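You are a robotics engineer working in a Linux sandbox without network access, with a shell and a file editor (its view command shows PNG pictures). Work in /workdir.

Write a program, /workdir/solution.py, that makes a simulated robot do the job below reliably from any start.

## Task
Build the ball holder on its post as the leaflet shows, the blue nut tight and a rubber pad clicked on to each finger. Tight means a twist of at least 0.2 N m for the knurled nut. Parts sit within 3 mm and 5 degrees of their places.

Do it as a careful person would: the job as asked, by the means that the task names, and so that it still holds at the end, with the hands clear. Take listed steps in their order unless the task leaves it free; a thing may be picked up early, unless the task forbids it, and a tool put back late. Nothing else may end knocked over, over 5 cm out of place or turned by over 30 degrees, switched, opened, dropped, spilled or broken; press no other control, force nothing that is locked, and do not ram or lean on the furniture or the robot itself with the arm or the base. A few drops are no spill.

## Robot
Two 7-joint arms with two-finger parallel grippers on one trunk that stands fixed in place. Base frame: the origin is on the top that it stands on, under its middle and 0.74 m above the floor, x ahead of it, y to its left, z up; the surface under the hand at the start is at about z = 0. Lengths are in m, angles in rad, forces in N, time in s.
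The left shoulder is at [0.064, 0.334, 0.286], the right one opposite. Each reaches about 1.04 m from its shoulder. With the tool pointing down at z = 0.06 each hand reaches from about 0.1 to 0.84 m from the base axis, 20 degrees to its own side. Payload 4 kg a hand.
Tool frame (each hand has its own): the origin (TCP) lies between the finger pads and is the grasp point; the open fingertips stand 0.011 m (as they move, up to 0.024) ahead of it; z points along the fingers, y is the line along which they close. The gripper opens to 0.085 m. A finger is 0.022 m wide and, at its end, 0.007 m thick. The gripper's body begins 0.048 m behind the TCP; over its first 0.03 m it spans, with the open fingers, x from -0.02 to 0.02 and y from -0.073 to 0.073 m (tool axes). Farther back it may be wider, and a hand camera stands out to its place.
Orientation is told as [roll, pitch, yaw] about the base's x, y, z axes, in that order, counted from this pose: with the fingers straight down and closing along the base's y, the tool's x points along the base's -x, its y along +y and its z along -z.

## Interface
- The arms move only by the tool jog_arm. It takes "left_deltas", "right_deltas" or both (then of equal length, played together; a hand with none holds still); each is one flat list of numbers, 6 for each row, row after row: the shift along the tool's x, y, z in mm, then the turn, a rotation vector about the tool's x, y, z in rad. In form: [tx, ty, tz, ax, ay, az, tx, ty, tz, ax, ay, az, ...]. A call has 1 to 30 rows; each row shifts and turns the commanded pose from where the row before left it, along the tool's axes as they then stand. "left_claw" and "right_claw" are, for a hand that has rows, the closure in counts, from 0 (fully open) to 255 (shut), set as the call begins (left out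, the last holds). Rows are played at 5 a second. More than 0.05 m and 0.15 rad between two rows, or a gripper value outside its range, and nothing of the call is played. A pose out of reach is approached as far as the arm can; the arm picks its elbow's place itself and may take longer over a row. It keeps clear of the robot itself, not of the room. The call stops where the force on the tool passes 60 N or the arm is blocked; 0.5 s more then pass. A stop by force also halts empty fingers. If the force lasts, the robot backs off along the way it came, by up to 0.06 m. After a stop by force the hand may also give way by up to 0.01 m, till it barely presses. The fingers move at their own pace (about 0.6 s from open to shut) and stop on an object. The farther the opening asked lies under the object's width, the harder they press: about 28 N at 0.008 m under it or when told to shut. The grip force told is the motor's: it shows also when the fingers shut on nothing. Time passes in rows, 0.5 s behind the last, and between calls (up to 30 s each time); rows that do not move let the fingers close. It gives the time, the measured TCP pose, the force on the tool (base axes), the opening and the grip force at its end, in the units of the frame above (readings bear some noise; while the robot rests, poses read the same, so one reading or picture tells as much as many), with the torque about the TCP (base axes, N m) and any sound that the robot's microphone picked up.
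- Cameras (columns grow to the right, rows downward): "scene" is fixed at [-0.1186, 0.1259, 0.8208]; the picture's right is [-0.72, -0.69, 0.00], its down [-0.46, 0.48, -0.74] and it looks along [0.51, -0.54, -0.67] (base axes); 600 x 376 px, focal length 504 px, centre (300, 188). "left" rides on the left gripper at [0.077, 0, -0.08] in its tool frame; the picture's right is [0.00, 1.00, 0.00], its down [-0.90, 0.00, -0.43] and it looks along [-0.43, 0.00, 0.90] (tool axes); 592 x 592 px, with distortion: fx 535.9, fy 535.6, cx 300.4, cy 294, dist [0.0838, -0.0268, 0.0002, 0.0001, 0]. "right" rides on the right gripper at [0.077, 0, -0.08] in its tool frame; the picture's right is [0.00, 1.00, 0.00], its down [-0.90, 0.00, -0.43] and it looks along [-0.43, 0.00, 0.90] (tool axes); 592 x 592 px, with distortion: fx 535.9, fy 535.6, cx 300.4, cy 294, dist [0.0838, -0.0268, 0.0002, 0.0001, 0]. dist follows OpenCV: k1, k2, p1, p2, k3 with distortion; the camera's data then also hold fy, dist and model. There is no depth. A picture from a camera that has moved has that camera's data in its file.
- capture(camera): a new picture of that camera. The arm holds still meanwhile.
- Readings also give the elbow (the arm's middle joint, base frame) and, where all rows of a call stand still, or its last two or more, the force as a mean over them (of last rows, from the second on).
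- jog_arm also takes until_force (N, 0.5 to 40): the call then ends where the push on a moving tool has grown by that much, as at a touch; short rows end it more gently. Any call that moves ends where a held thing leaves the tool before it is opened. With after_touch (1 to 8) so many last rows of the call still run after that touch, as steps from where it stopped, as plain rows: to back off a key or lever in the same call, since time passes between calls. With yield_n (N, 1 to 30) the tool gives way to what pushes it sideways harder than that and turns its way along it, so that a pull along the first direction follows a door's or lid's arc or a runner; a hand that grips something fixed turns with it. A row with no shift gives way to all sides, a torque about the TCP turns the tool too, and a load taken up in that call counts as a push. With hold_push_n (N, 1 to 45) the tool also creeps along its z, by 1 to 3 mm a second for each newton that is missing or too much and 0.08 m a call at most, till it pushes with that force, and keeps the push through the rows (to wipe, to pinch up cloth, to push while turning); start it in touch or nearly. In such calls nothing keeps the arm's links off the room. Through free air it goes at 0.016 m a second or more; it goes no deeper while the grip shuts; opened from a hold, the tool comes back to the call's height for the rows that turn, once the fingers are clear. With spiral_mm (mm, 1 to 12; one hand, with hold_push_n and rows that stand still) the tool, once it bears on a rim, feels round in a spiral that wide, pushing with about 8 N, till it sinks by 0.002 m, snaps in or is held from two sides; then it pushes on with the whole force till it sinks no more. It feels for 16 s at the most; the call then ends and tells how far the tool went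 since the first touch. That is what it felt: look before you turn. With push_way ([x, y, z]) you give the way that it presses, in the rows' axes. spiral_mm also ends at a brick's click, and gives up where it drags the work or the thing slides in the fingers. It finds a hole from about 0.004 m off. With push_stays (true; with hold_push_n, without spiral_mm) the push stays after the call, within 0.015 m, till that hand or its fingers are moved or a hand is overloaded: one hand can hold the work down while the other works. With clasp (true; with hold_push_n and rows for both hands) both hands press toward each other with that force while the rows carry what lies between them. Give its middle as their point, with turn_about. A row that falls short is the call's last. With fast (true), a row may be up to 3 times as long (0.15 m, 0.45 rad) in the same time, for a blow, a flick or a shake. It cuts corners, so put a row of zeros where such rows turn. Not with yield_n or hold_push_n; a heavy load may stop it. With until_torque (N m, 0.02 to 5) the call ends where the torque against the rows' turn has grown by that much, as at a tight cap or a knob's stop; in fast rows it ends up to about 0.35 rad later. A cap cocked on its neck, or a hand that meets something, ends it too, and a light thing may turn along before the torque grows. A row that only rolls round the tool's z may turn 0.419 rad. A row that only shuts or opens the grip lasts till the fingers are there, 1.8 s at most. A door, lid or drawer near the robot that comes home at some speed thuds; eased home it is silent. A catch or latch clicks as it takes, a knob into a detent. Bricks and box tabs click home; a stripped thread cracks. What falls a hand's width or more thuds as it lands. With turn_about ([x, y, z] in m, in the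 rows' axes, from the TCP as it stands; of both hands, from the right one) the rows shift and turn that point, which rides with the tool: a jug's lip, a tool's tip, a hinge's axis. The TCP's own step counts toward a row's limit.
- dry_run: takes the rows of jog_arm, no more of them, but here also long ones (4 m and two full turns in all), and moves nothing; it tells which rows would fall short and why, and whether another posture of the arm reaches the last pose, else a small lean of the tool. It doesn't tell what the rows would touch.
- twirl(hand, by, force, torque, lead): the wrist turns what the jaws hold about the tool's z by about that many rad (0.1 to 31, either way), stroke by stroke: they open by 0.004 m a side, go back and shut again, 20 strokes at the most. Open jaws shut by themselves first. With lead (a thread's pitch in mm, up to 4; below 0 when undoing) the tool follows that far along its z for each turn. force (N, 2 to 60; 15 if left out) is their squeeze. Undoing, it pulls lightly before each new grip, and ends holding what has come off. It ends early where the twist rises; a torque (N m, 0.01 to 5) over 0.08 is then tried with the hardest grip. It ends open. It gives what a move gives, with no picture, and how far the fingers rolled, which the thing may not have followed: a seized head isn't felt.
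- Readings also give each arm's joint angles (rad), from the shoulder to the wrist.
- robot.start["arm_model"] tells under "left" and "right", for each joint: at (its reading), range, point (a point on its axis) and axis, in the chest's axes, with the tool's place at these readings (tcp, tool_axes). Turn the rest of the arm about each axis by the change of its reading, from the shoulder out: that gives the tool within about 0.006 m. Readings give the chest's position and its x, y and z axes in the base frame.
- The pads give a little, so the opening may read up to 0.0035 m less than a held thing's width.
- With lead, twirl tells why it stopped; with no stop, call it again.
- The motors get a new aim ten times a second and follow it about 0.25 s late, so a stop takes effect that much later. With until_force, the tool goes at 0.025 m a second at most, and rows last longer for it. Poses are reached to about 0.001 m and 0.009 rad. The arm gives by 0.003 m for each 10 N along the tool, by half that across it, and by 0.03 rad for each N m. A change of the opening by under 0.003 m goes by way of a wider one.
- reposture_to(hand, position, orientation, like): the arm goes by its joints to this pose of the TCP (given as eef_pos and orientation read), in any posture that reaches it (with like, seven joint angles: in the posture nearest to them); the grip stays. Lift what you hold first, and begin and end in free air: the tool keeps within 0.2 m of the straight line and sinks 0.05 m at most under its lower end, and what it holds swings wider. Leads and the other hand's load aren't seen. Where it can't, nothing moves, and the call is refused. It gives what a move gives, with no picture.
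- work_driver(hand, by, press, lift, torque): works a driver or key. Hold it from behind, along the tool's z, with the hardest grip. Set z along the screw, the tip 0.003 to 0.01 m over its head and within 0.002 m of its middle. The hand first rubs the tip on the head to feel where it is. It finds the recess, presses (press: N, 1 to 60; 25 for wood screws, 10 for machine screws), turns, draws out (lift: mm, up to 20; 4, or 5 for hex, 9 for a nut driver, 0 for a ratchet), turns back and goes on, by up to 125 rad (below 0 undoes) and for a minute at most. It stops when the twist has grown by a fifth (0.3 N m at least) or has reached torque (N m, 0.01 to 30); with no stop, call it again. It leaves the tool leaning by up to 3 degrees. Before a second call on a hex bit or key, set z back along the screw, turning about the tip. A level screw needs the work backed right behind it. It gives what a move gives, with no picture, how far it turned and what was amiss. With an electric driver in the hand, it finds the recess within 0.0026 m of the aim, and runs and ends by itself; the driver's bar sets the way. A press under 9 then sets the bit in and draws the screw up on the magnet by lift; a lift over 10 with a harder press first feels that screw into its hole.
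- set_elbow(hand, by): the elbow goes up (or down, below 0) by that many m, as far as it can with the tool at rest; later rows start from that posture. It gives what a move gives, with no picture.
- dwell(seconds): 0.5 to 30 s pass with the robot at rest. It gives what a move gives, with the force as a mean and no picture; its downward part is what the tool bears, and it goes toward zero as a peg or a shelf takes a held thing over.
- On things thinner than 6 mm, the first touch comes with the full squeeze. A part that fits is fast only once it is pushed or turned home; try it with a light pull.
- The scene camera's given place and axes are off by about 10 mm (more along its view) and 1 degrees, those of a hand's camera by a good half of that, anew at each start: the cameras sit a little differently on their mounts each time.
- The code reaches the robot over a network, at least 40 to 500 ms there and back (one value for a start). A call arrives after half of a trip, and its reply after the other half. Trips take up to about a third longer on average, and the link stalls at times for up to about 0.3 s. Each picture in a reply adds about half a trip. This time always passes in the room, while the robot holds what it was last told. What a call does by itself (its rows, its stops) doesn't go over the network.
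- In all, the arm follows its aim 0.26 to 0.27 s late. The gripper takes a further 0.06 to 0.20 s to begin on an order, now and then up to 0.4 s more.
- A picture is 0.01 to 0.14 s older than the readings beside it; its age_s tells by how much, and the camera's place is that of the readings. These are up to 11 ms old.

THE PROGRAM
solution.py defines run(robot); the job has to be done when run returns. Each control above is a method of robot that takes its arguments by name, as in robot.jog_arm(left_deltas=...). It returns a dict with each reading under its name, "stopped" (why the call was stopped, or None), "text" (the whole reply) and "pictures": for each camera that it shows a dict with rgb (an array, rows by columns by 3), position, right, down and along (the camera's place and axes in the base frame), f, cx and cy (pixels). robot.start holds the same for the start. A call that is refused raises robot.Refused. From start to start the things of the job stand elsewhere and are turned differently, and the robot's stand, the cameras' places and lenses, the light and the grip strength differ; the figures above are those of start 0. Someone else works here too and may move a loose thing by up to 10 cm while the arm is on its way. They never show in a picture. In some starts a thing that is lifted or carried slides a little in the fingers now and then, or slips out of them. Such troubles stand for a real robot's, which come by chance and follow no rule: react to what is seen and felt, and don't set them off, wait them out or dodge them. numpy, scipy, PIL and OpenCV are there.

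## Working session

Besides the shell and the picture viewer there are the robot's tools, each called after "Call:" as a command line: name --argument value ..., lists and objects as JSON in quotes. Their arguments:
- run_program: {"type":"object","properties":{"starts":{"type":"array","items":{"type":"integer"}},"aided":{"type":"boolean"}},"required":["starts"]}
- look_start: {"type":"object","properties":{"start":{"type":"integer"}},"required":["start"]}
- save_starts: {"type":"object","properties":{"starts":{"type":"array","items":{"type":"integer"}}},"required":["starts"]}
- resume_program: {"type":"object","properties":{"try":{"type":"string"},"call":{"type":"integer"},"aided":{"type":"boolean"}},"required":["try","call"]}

Start 0 reads:
clock: 0.0
left_eef_pos: [0.4587, -0.0316, 0.3845]
left_orientation: [0.0, 0.0, 0.0]
left_wrist_force: [-0.2, 0.0, 1.0]
left_moment: [0.03, 0.03, -0.02]
left_width: 0.0852
left_grip_force: 0.1
left_joint angles: [0.754, 0.572, 0.049, 0.822, -0.026, 1.747, 2.424]
left_elbow: [0.2324, 0.1764, 0.6378]
right_eef_pos: [0.0617, -0.6766, 0.3616]
right_orientation: [0.0, 0.0, 0.0]
right_wrist_force: [0.1, -0.2, 0.7]
right_moment: [0.0, 0.0, 0.01]
right_width: 0.0854
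right_grip_force: 0.0
right_joint angles: [-1.431, 0.079, 0.15, 1.602, -0.012, 1.463, -1.559]
right_elbow: [0.0602, -0.3608, 0.7033]
chest position: [0.0, -0.0001, 0.2857]
chest axes: [[1.0, -0.0004, 0.0], [0.0004, 1.0, 0.0], [0.0, 0.0, 1.0]]
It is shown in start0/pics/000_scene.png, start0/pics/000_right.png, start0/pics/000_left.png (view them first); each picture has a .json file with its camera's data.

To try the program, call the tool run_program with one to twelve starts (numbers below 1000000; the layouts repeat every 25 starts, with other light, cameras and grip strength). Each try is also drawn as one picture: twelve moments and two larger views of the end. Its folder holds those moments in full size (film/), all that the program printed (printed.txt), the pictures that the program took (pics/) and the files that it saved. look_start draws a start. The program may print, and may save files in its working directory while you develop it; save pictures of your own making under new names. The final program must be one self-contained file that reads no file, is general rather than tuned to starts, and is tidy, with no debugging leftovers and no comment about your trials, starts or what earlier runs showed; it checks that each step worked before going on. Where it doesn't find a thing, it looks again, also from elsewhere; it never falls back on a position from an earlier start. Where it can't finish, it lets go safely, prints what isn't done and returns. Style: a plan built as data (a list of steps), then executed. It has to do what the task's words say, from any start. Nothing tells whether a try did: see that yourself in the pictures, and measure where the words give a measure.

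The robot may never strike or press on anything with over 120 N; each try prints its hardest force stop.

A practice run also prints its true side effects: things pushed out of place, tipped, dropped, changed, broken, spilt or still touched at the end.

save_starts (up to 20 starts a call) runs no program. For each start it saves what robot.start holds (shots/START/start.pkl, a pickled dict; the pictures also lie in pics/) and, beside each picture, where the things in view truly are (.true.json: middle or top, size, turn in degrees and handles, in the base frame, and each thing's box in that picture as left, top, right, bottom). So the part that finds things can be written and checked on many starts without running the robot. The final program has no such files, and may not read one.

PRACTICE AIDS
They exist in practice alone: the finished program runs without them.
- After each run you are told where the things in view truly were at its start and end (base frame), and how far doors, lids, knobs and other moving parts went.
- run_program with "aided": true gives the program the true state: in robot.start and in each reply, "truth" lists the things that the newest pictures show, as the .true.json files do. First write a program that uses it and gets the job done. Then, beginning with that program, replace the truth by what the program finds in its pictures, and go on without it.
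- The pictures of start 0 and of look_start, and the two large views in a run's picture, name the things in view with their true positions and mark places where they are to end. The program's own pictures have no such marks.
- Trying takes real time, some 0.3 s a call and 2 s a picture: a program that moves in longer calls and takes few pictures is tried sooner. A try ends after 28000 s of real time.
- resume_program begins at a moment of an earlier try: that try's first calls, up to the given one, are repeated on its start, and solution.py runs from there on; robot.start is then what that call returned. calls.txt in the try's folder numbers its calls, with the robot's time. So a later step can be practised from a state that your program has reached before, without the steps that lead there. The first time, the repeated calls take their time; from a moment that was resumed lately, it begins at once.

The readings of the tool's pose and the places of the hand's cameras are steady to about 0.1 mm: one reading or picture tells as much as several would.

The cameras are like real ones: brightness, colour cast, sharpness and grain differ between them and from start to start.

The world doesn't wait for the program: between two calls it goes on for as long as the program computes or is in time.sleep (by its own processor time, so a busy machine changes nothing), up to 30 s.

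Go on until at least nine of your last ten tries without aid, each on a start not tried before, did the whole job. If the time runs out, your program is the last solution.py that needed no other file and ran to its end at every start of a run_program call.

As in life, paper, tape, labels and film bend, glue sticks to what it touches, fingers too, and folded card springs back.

```bash
cd /workdir; ls -laR . | head -50; for f in start0/pics/*.json; do echo $f; cat $f; echo; done; nproc; free -g; python3 -c "import cv2, scipy, numpy; print(cv2.__version__, scipy.__version__, numpy.__version__)"
```

```text
.:
total 16
drwxr-xr-x  4 agent agent 4096 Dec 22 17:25 .
drwxr-xr-x 22 root  root  4096 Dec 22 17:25 ..
drwxr-xr-x  2 agent agent 4096 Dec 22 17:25 pics
drwxr-xr-x  3 agent agent 4096 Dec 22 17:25 start0

./pics:
total 8
drwxr-xr-x 2 agent agent 4096 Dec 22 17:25 .
drwxr-xr-x 4 agent agent 4096 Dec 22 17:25 ..

./start0:
total 12
drwxr-xr-x 3 agent agent 4096 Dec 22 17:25 .
drwxr-xr-x 4 agent agent 4096 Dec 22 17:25 ..
drwxr-xr-x 2 agent agent 4096 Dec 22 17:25 pics

./start0/pics:
total 1024
drwxr-xr-x 2 agent agent   4096 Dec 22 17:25 .
drwxr-xr-x 3 agent agent   4096 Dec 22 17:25 ..
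-rw-r--r-- 1 agent agent    274 Jan  1  1970 000_left.json
-rw-r--r-- 1 agent agent 354547 Jan  1  1970 000_left.png
-rw-r--r-- 1 agent agent    274 Jan  1  1970 000_right.json
-rw-r--r-- 1 agent agent 358971 Jan  1  1970 000_right.png
-rw-r--r-- 1 agent agent    200 Jan  1  1970 000_scene.json
-rw-r--r-- 1 agent agent 310220 Jan  1  1970 000_scene.png
start0/pics/000_left.json
{"position": [0.3815, -0.0319, 0.4649], "right": [0.0012, 1.0, 0.0007], "down": [0.9025, -0.0013, 0.4306], "along": [0.4306, 0.0001, -0.9025], "f": 535.9, "cx": 300.4, "cy": 294.0, "fy": 535.6, "dist": [0.0838, -0.0268, 0.0002, 0.0001, 0], "model": "radial", "age_s": 0.018}
start0/pics/000_right.json
{"position": [-0.0147, -0.6767, 0.4418], "right": [0.0007, 1.0, 0.0008], "down": [0.9024, -0.001, 0.4307], "along": [0.4307, 0.0004, -0.9024], "f": 535.9, "cx": 300.4, "cy": 294.0, "fy": 535.6, "dist": [0.0838, -0.0268, 0.0002, 0.0001, 0], "model": "radial", "age_s": 0.035}
start0/pics/000_scene.json
{"position": [-0.1186, 0.1259, 0.8208], "right": [-0.7215, -0.6924, 0.0], "down": [-0.4636, 0.4831, -0.7428], "along": [0.5143, -0.5359, -0.6695], "f": 504.5, "cx": 300.0, "cy": 188.0, "age_s": 0.099}
2
               total        used        free      shared  buff/cache   available
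Mem:               3           0           3           0           0           3
Swap:              0           0           0
4.12.0 1.16.1 2.3.5
```

View /workdir/start0/pics/000_scene.png

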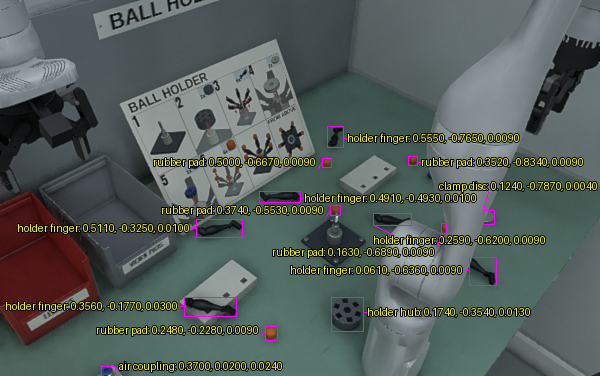

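View /workdir/start0/pics/000_left.png

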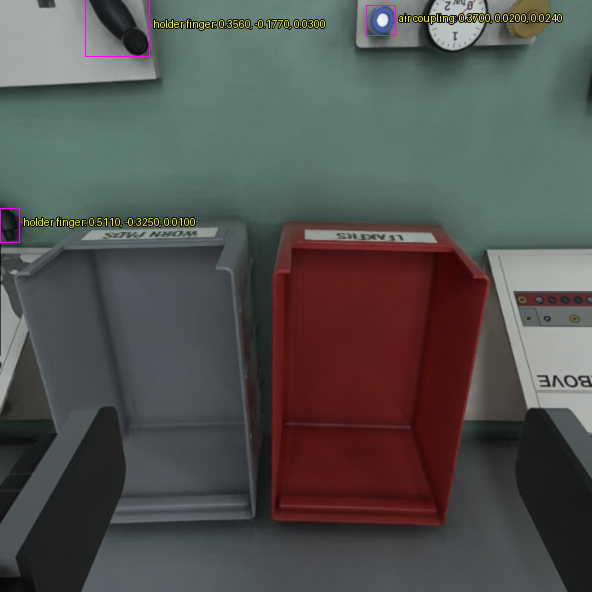

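View /workdir/start0/pics/000_right.png

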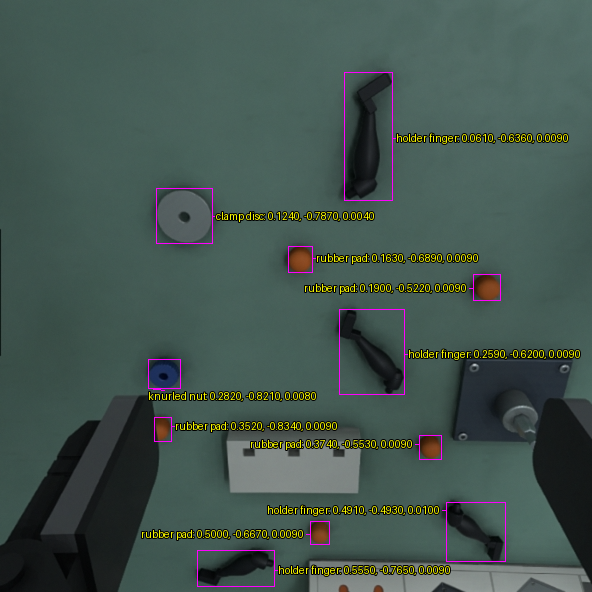

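Call:
save_starts --starts '[0,1,2,3,4,5,6,7,8,9,10,11,12,13,14,15,16,17,18,19]'

```text
shots/0: start.pkl, pics/000_scene.true.json, pics/000_right.true.json, pics/000_left.true.json
shots/1: start.pkl, pics/000_scene.true.json, pics/000_right.true.json, pics/000_left.true.json
shots/2: start.pkl, pics/000_scene.true.json, pics/000_right.true.json, pics/000_left.true.json
shots/3: start.pkl, pics/000_scene.true.json, pics/000_right.true.json, pics/000_left.true.json
shots/4: start.pkl, pics/000_scene.true.json, pics/000_right.true.json, pics/000_left.true.json
shots/5: start.pkl, pics/000_scene.true.json, pics/000_right.true.json, pics/000_left.true.json
shots/6: start.pkl, pics/000_scene.true.json, pics/000_right.true.json, pics/000_left.true.json
shots/7: start.pkl, pics/000_scene.true.json, pics/000_right.true.json, pics/000_left.true.json
shots/8: start.pkl, pics/000_scene.true.json, pics/000_right.true.json, pics/000_left.true.json
shots/9: start.pkl, pics/000_scene.true.json, pics/000_right.true.json, pics/000_left.true.json
shots/10: start.pkl, pics/000_scene.true.json, pics/000_right.true.json, pics/000_left.true.json
shots/11: start.pkl, pics/000_scene.true.json, pics/000_right.true.json, pics/000_left.true.json
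shots/12: start.pkl, pics/000_scene.true.json, pics/000_right.true.json, pics/000_left.true.json
shots/13: start.pkl, pics/000_scene.true.json, pics/000_right.true.json, pics/000_left.true.json
shots/14: start.pkl, pics/000_scene.true.json, pics/000_right.true.json, pics/000_left.true.json
shots/15: start.pkl, pics/000_scene.true.json, pics/000_right.true.json, pics/000_left.true.json
shots/16: start.pkl, pics/000_scene.true.json, pics/000_right.true.json, pics/000_left.true.json
shots/17: start.pkl, pics/000_scene.true.json, pics/000_right.true.json, pics/000_left.true.json
shots/18: start.pkl, pics/000_scene.true.json, pics/000_right.true.json, pics/000_left.true.json
shots/19: start.pkl, pics/000_scene.true.json, pics/000_right.true.json, pics/000_left.true.json
```

Call:
look_start --start 1

```text
clock: 0.0
left_eef_pos: [0.3596, 0.1104, 0.3727]
left_orientation: [0.0, 0.0, 0.0]
left_wrist_force: [-0.6, -0.9, -0.8]
left_moment: [-0.02, 0.01, -0.03]
left_width: 0.0849
left_grip_force: 0.1
left_joint angles: [0.318, 0.157, -0.374, 1.487, 0.058, 1.508, 2.45]
left_elbow: [0.1197, 0.3189, 0.7009]
right_eef_pos: [0.4258, -0.1745, 0.3278]
right_orientation: [0.002, -0.002, -0.002]
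right_wrist_force: [0.5, 0.3, -0.1]
right_moment: [0.0, -0.01, 0.04]
right_width: 0.0852
right_grip_force: 0.1
right_joint angles: [-0.197, 0.304, -0.808, 1.531, 0.22, 1.4, 2.517]
right_elbow: [0.1751, -0.3615, 0.6898]
chest position: [0.0001, -0.0, 0.2858]
chest axes: [[1.0, -0.0004, 0.0], [0.0004, 1.0, 0.0], [0.0, 0.0, 1.0]]
pictures: runs/002_start1/pics/000_scene.png, runs/002_start1/pics/000_right.png, runs/002_start1/pics/000_left.png
```

```bash
cd /workdir; ls shots/0 shots/0/pics; cat shots/0/pics/*.true.json; python3 -c "
import pickle
d=pickle.load(open('shots/0/start.pkl','rb'))
for k,v in d.items():
    if k=='pictures':
        for c,p in v.items(): print(c,{kk:(vv if kk!='rgb' else vv.shape) for kk,vv in p.items()})
    else: print(k,repr(v))
"
```

```text
shots/0:
pics
start.pkl

shots/0/pics:
000_left.json
000_left.png
000_left.true.json
000_right.json
000_right.png
000_right.true.json
000_scene.json
000_scene.png
000_scene.true.json
{"time_s": 0.0, "things": [{"name": "holder hub", "centre": [0.174, -0.354, 0.013], "size": [0.058, 0.058, 0.026], "yaw": 81.0, "tilt": 0, "foot_top_z": [0.0, 0.026]}, {"name": "holder finger", "centre": [0.511, -0.325, 0.01], "size": [0.073, 0.021, 0.073], "yaw": 99.0, "tilt": 77, "foot_top_z": [-0.013, 0.033], "box": [0, 208, 19, 242]}, {"name": "holder finger", "centre": [0.356, -0.177, 0.03], "size": [0.073, 0.021, 0.073], "yaw": 29.0, "tilt": 29, "foot_top_z": [-0.019, 0.08], "box": [85, -9, 149, 56]}, {"name": "holder finger", "centre": [0.491, -0.493, 0.01], "size": [0.073, 0.021, 0.073], "yaw": -99.0, "tilt": 101, "foot_top_z": [-0.014, 0.033]}, {"name": "holder finger", "centre": [0.061, -0.636, 0.009], "size": [0.073, 0.021, 0.073], "yaw": 33.0, "tilt": 90, "foot_top_z": [-0.005, 0.024]}, {"name": "holder finger",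 "centre": [0.259, -0.62, 0.009], "size": [0.073, 0.021, 0.073], "yaw": 75.0, "tilt": 90, "foot_top_z": [-0.005, 0.024]}, {"name": "holder finger", "centre": [0.555, -0.765, 0.009], "size": [0.073, 0.021, 0.073], "yaw": 156.0, "tilt": 90, "foot_top_z": [-0.005, 0.024]}, {"name": "clamp disc", "centre": [0.124, -0.787, 0.004], "size": [0.044, 0.044, 0.008], "yaw": 130.0, "tilt": 0, "foot_top_z": [0.0, 0.008]}, {"name": "knurled nut", "centre": [0.282, -0.821, 0.008], "size": [0.027, 0.027, 0.015], "yaw": 20.0, "tilt": 0, "foot_top_z": [0.0, 0.015]}, {"name": "rubber pad", "centre": [0.248, -0.228, 0.009], "size": [0.021, 0.021, 0.017], "yaw": 142.0, "tilt": 0, "foot_top_z": [0.0, 0.017]}, {"name": "rubber pad", "centre": [0.374, -0.553, 0.009], "size": [0.021, 0.021, 0.017], "yaw": -4.0, "tilt": 0, "foot_top_z": [0.0, 0.017]}, {"name": "rubber pad", "centre": [0.19, -0.522, 0.009], "size": [0.021, 0.021, 0.017], "yaw": 69.0, "tilt": 0, "foot_top_z": [0.0, 0.017]}, {"name": "rubber pad", "centre": [0.163, -0.689, 0.009], "size": [0.021, 0.021, 0.017], "yaw": 16.0, "tilt": 0, "foot_top_z": [0.0, 0.017]}, {"name": "rubber pad", "centre": [0.5, -0.667, 0.009], "size": [0.021, 0.021, 0.017], "yaw": -157.0, "tilt": 0, "foot_top_z": [0.0, 0.017]}, {"name": "rubber pad", "centre": [0.352, -0.834, 0.009], "size": [0.021, 0.021, 0.017], "yaw": 12.0, "tilt": 0, "foot_top_z": [0.0, 0.017]}, {"name": "air coupling", "centre": [0.37, 0.02, 0.024], "size": [0.018, 0.018, 0.035], "yaw": -90.0, "tilt": 0, "foot_top_z": [0.006, 0.041], "box": [366, 5, 395, 35]}]}{"time_s": 0.0, "things": [{"name": "holder hub", "centre": [0.174, -0.354, 0.013], "size": [0.058, 0.058, 0.026], "yaw": 81.0, "tilt": 0, "foot_top_z": [0.0, 0.026]}, {"name": "holder finger", "centre": [0.511, -0.325, 0.01], "size":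 [0.073, 0.021, 0.073], "yaw": 99.0, "tilt": 77, "foot_top_z": [-0.013, 0.033]}, {"name": "holder finger", "centre": [0.356, -0.177, 0.03], "size": [0.073, 0.021, 0.073], "yaw": 29.0, "tilt": 29, "foot_top_z": [-0.019, 0.08]}, {"name": "holder finger", "centre": [0.491, -0.493, 0.01], "size": [0.073, 0.021, 0.073], "yaw": -99.0, "tilt": 101, "foot_top_z": [-0.014, 0.033], "box": [446, 502, 505, 561]}, {"name": "holder finger", "centre": [0.061, -0.636, 0.009], "size": [0.073, 0.021, 0.073], "yaw": 33.0, "tilt": 90, "foot_top_z": [-0.005, 0.024], "box": [344, 72, 392, 200]}, {"name": "holder finger", "centre": [0.259, -0.62, 0.009], "size": [0.073, 0.021, 0.073], "yaw": 75.0, "tilt": 90, "foot_top_z": [-0.005, 0.024], "box": [339, 309, 404, 394]}, {"name": "holder finger", "centre": [0.555, -0.765, 0.009], "size": [0.073, 0.021, 0.073], "yaw": 156.0, "tilt": 90, "foot_top_z": [-0.005, 0.024], "box": [197, 550, 274, 586]}, {"name": "clamp disc", "centre": [0.124, -0.787, 0.004], "size": [0.044, 0.044, 0.008], "yaw": 130.0, "tilt": 0, "foot_top_z": [0.0, 0.008], "box": [156, 188, 212, 243]}, {"name": "knurled nut", "centre": [0.282, -0.821, 0.008], "size": [0.027, 0.027, 0.015], "yaw": 20.0, "tilt": 0, "foot_top_z": [0.0, 0.015], "box": [148, 359, 180, 388]}, {"name": "rubber pad", "centre": [0.248, -0.228, 0.009], "size": [0.021, 0.021, 0.017], "yaw": 142.0, "tilt": 0, "foot_top_z": [0.0, 0.017]}, {"name": "rubber pad", "centre": [0.374, -0.553, 0.009], "size": [0.021, 0.021, 0.017], "yaw": -4.0, "tilt": 0, "foot_top_z": [0.0, 0.017], "box": [419, 435, 441, 459]}, {"name": "rubber pad", "centre": [0.19, -0.522, 0.009], "size": [0.021, 0.021, 0.017], "yaw": 69.0, "tilt": 0, "foot_top_z": [0.0, 0.017], "box": [473, 274, 500, 300]}, {"name": "rubber pad", "centre": [0.163, -0.689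, 0.009], "size": [0.021, 0.021, 0.017], "yaw": 16.0, "tilt": 0, "foot_top_z": [0.0, 0.017], "box": [288, 246, 312, 272]}, {"name": "rubber pad", "centre": [0.5, -0.667, 0.009], "size": [0.021, 0.021, 0.017], "yaw": -157.0, "tilt": 0, "foot_top_z": [0.0, 0.017], "box": [310, 521, 329, 544]}, {"name": "rubber pad", "centre": [0.352, -0.834, 0.009], "size": [0.021, 0.021, 0.017], "yaw": 12.0, "tilt": 0, "foot_top_z": [0.0, 0.017], "box": [154, 417, 171, 441]}, {"name": "air coupling", "centre": [0.37, 0.02, 0.024], "size": [0.018, 0.018, 0.035], "yaw": -90.0, "tilt": 0, "foot_top_z": [0.006, 0.041]}]}{"time_s": 0.0, "things": [{"name": "holder hub", "centre": [0.174, -0.354, 0.013], "size": [0.058, 0.058, 0.026], "yaw": 81.0, "tilt": 0, "foot_top_z": [0.0, 0.026], "box": [331, 297, 363, 331]}, {"name": "holder finger", "centre": [0.511, -0.325, 0.01], "size": [0.073, 0.021, 0.073], "yaw": 99.0, "tilt": 77, "foot_top_z": [-0.013, 0.033], "box": [196, 219, 242, 237]}, {"name": "holder finger", "centre": [0.356, -0.177, 0.03], "size": [0.073, 0.021, 0.073], "yaw": 29.0, "tilt": 29, "foot_top_z": [-0.019, 0.08], "box": [184, 297, 236, 316]}, {"name": "holder finger", "centre": [0.491, -0.493, 0.01], "size": [0.073, 0.021, 0.073], "yaw": -99.0, "tilt": 101, "foot_top_z": [-0.014, 0.033], "box": [259, 191, 300, 202]}, {"name": "holder finger", "centre": [0.061, -0.636, 0.009], "size": [0.073, 0.021, 0.073], "yaw": 33.0, "tilt": 90, "foot_top_z": [-0.005, 0.024], "box": [469, 257, 496, 285]}, {"name": "holder finger", "centre": [0.259, -0.62, 0.009], "size": [0.073, 0.021, 0.073], "yaw": 75.0, "tilt": 90, "foot_top_z": [-0.005, 0.024], "box": [373, 213, 411, 225]}, {"name": "holder finger", "centre": [0.555, -0.765, 0.009], "size": [0.073, 0.021, 0.073], "yaw": 156.0, "tilt": 90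, "foot_top_z": [-0.005, 0.024], "box": [327, 126, 343, 147]}, {"name": "clamp disc", "centre": [0.124, -0.787, 0.004], "size": [0.044, 0.044, 0.008], "yaw": 130.0, "tilt": 0, "foot_top_z": [0.0, 0.008], "box": [483, 210, 494, 224]}, {"name": "knurled nut", "centre": [0.282, -0.821, 0.008], "size": [0.027, 0.027, 0.015], "yaw": 20.0, "tilt": 0, "foot_top_z": [0.0, 0.015]}, {"name": "rubber pad", "centre": [0.248, -0.228, 0.009], "size": [0.021, 0.021, 0.017], "yaw": 142.0, "tilt": 0, "foot_top_z": [0.0, 0.017], "box": [265, 326, 277, 340]}, {"name": "rubber pad", "centre": [0.374, -0.553, 0.009], "size": [0.021, 0.021, 0.017], "yaw": -4.0, "tilt": 0, "foot_top_z": [0.0, 0.017], "box": [330, 205, 340, 215]}, {"name": "rubber pad", "centre": [0.19, -0.522, 0.009], "size": [0.021, 0.021, 0.017], "yaw": 69.0, "tilt": 0, "foot_top_z": [0.0, 0.017]}, {"name": "rubber pad", "centre": [0.163, -0.689, 0.009], "size": [0.021, 0.021, 0.017], "yaw": 16.0, "tilt": 0, "foot_top_z": [0.0, 0.017], "box": [441, 223, 446, 233]}, {"name": "rubber pad", "centre": [0.5, -0.667, 0.009], "size": [0.021, 0.021, 0.017], "yaw": -157.0, "tilt": 0, "foot_top_z": [0.0, 0.017], "box": [322, 158, 331, 167]}, {"name": "rubber pad", "centre": [0.352, -0.834, 0.009], "size": [0.021, 0.021, 0.017], "yaw": 12.0, "tilt": 0, "foot_top_z": [0.0, 0.017], "box": [408, 156, 417, 165]}, {"name": "air coupling", "centre": [0.37, 0.02, 0.024], "size": [0.018, 0.018, 0.035], "yaw": -90.0, "tilt": 0, "foot_top_z": [0.006, 0.041], "box": [101, 366, 115, 376]}]}stopped None
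text 'clock: 0.0\nleft_eef_pos: [0.4587, -0.0316, 0.3845]\nleft_orientation: [0.0, 0.0, 0.0]\nleft_wrist_force: [-0.2, 0.0, 1.0]\nleft_moment: [0.03, 0.03, -0.02]\nleft_width: 0.0852\nleft_grip_force: 0.1\nleft_joint angles: [0.754, 0.572, 0.049, 0.822, -0.026, 1.747, 2.424]\nleft_elbow: [0.2324, 0.1764, 0.6378]\nright_eef_pos: [0.0617, -0.6766, 0.3616]\nright_orientation: [0.0, 0.0, 0.0]\nright_wrist_force: [0.1, -0.2, 0.7]\nright_moment: [0.0, 0.0, 0.01]\nright_width: 0.0854\nright_grip_force: 0.0\nright_joint angles: [-1.431, 0.079, 0.15, 1.602, -0.012, 1.463, -1.559]\nright_elbow: [0.0602, -0.3608, 0.7033]\nchest position: [0.0, -0.0001, 0.2857]\nchest axes: [[1.0, -0.0004, 0.0], [0.0004, 1.0, 0.0], [0.0, 0.0, 1.0]]'
clock 0.0
left_eef_pos [0.4587, -0.0316, 0.3845]
left_orientation [0.0, 0.0, 0.0]
left_wrist_force [-0.2, 0.0, 1.0]
left_moment [0.03, 0.03, -0.02]
left_width 0.0852
left_grip_force 0.1
left_joint angles [0.754, 0.572, 0.049, 0.822, -0.026, 1.747, 2.424]
left_elbow [0.2324, 0.1764, 0.6378]
right_eef_pos [0.0617, -0.6766, 0.3616]
right_orientation [0.0, 0.0, 0.0]
right_wrist_force [0.1, -0.2, 0.7]
right_moment [0.0, 0.0, 0.01]
right_width 0.0854
right_grip_force 0.0
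right_joint angles [-1.431, 0.079, 0.15, 1.602, -0.012, 1.463, -1.559]
right_elbow [0.0602, -0.3608, 0.7033]
chest position [0.0, -0.0001, 0.2857]
chest axes [[1.0, -0.0004, 0.0], [0.0004, 1.0, 0.0], [0.0, 0.0, 1.0]]
scene {'position': array([-0.1186,  0.1259,  0.8208]), 'right': array([-0.7215, -0.6924,  0.    ]), 'down': array([-0.4636,  0.4831, -0.7428]), 'along': array([ 0.5143, -0.5359, -0.6695]), 'f': 504.5, 'cx': 300.0, 'cy': 188.0, 'age_s': 0.099, 'rgb': (376, 600, 3)}
right {'position': array([-0.0147, -0.6767,  0.4418]), 'right': array([7.e-04, 1.e+00, 8.e-04]), 'down': array([ 0.9024, -0.001 ,  0.4307]), 'along': array([ 4.307e-01,  4.000e-04, -9.024e-01]), 'f': 535.9, 'cx': 300.4, 'cy': 294.0, 'fy': 535.6, 'dist': array([ 0.0838, -0.0268,  0.0002,  0.0001,  0.    ]), 'model': 'radial', 'age_s': 0.035, 'rgb': (592, 592, 3)}
left {'position': array([ 0.3815, -0.0319,  0.4649]), 'right': array([1.2e-03, 1.0e+00, 7.0e-04]), 'down': array([ 0.9025, -0.0013,  0.4306]), 'along': array([ 4.306e-01,  1.000e-04, -9.025e-01]), 'f': 535.9, 'cx': 300.4, 'cy': 294.0, 'fy': 535.6, 'dist': array([ 0.0838, -0.0268,  0.0002,  0.0001,  0.    ]), 'model': 'radial', 'age_s': 0.018, 'rgb': (592, 592, 3)}
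arm_model {'left': {'at': [0.75451, 0.57317, 0.04852, 0.82222, -0.02688, 1.74673, 2.42356], 'range': [[-3.05433, 3.05433], [-2.19911, 2.19911], [-3.05433, 3.05433], [0.03491, 2.53073], [-3.05433, 3.05433], [-2.04204, 2.04204], [-3.05433, 3.05433]], 'point': [[0.06, 0.33, -0.1283], [0.0637, 0.3339, 0.0], [0.1512, 0.2604, 0.1768], [0.2301, 0.1774, 0.3534], [0.3804, 0.0375, 0.3897], [0.4588, -0.0312, 0.4082], [0.4587, -0.0314, 0.2408]], 'axis': [[0.0, 0.0, -1.0], [0.685, 0.7286, 0.0], [0.3951, -0.3715, 0.8402], [0.6545, 0.7556, 0.0263], [0.7412, -0.6481, 0.175], [0.6583, 0.7528, -0.0001], [-0.0001, -0.0001, -1.0]], 'slides': [False, False, False, False, False, False, False], 'tcp': [0.4587, -0.0314, 0.0987], 'tool_axes': [[-1.0, 0.0005, 0.0001], [0.0005, 1.0, -0.0001], [-0.0001, -0.0001, -1.0]]}, 'right': {'at': [-1.43204, 0.07784, 0.15027, 1.60256, -0.01169, 1.46189, -1.5584], 'range': [[-3.05433, 3.05433], [-2.19911, 2.19911], [-3.05433, 3.05433], [0.03491, 2.53073], [-3.05433, 3.05433], [-2.04204, 2.04204], [-3.05433, 3.05433]], 'point': [[0.06, -0.33, -0.1283], [0.0547, -0.3307, 0.0], [0.0506, -0.3478, 0.2098], [0.0593, -0.3641, 0.4195], [0.0631, -0.5713, 0.3968], [0.062, -0.6766, 0.3853], [0.0621, -0.6766, 0.2178]], 'axis': [[0.0, 0.0, 1.0], [0.9904, 0.1384, 0.0], [-0.0107, 0.0769, -0.997], [0.9999, -0.0111, -0.0116], [0.0123, 0.994, 0.1085], [0.9999, -0.0123, -0.0001], [0.0001, 0.0001, 1.0]], 'slides': [False, False, False, False, False, False, False], 'tcp': [0.0621, -0.6767, 0.0758], 'tool_axes': [[-1.0, 0.0, 0.0001], [0.0, 1.0, -0.0001], [-0.0001, -0.0001, -1.0]]}}
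```

View /workdir/runs/002_start1/pics/000_scene.png

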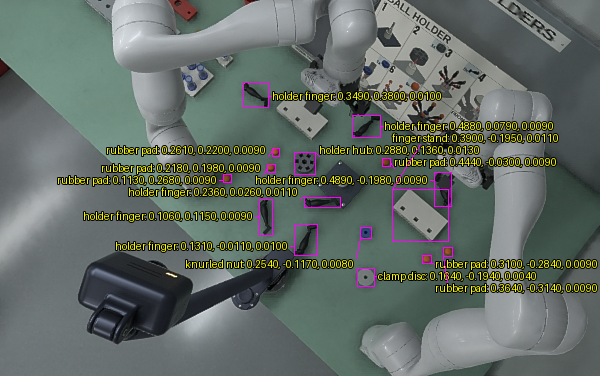

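View /workdir/runs/002_start1/pics/000_right.png

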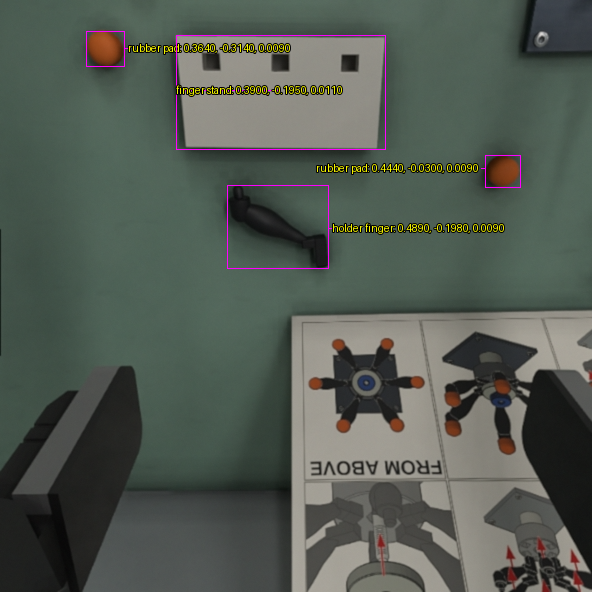

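```bash
cd /workdir; mkdir -p view; cat > mont.py <<'E'
import sys, cv2, numpy as np
def mont(files, out, cols=3, scale=1.0, labels=None):
    ims=[cv2.imread(f) if isinstance(f,str) else f for f in files]
    ims=[cv2.resize(i,None,fx=scale,fy=scale,interpolation=cv2.INTER_AREA if scale<1 else cv2.INTER_CUBIC) for i in ims]
    h=max(i.shape[0] for i in ims); w=max(i.shape[1] for i in ims)
    rows=(len(ims)+cols-1)//cols
    M=np.zeros((rows*h,cols*w,3),np.uint8)
    for k,i in enumerate(ims):
        i=i.copy()
        lab=labels[k] if labels else (files[k].split('/')[-1] if isinstance(files[k],str) else str(k))
        cv2.putText(i,str(lab),(3,14),cv2.FONT_HERSHEY_SIMPLEX,0.5,(0,255,255),1)
        M[k//cols*h:k//cols*h+i.shape[0],k%cols*w:k%cols*w+i.shape[1]]=i
    cv2.imwrite(out,M)
if __name__=='__main__':
    mont(sys.argv[4:],sys.argv[1],int(sys.argv[2]),float(sys.argv[3]))
E
python3 -c "
from mont import mont
mont([f'shots/{i}/pics/000_scene.png' for i in range(12)],'view/a.png',3,1.0,list(range(12)))
mont([f'shots/{i}/pics/000_scene.png' for i in range(12,20)],'view/b.png',3,1.0,list(range(12,20)))
"
```

```text
(no output)
```

Call:
save_starts --starts '[20,21,22,23,24]'

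```text
shots/20: start.pkl, pics/000_scene.true.json, pics/000_right.true.json, pics/000_left.true.json
shots/21: start.pkl, pics/000_scene.true.json, pics/000_right.true.json, pics/000_left.true.json
shots/22: start.pkl, pics/000_scene.true.json, pics/000_right.true.json, pics/000_left.true.json
shots/23: start.pkl, pics/000_scene.true.json, pics/000_right.true.json, pics/000_left.true.json
shots/24: start.pkl, pics/000_scene.true.json, pics/000_right.true.json, pics/000_left.true.json
```

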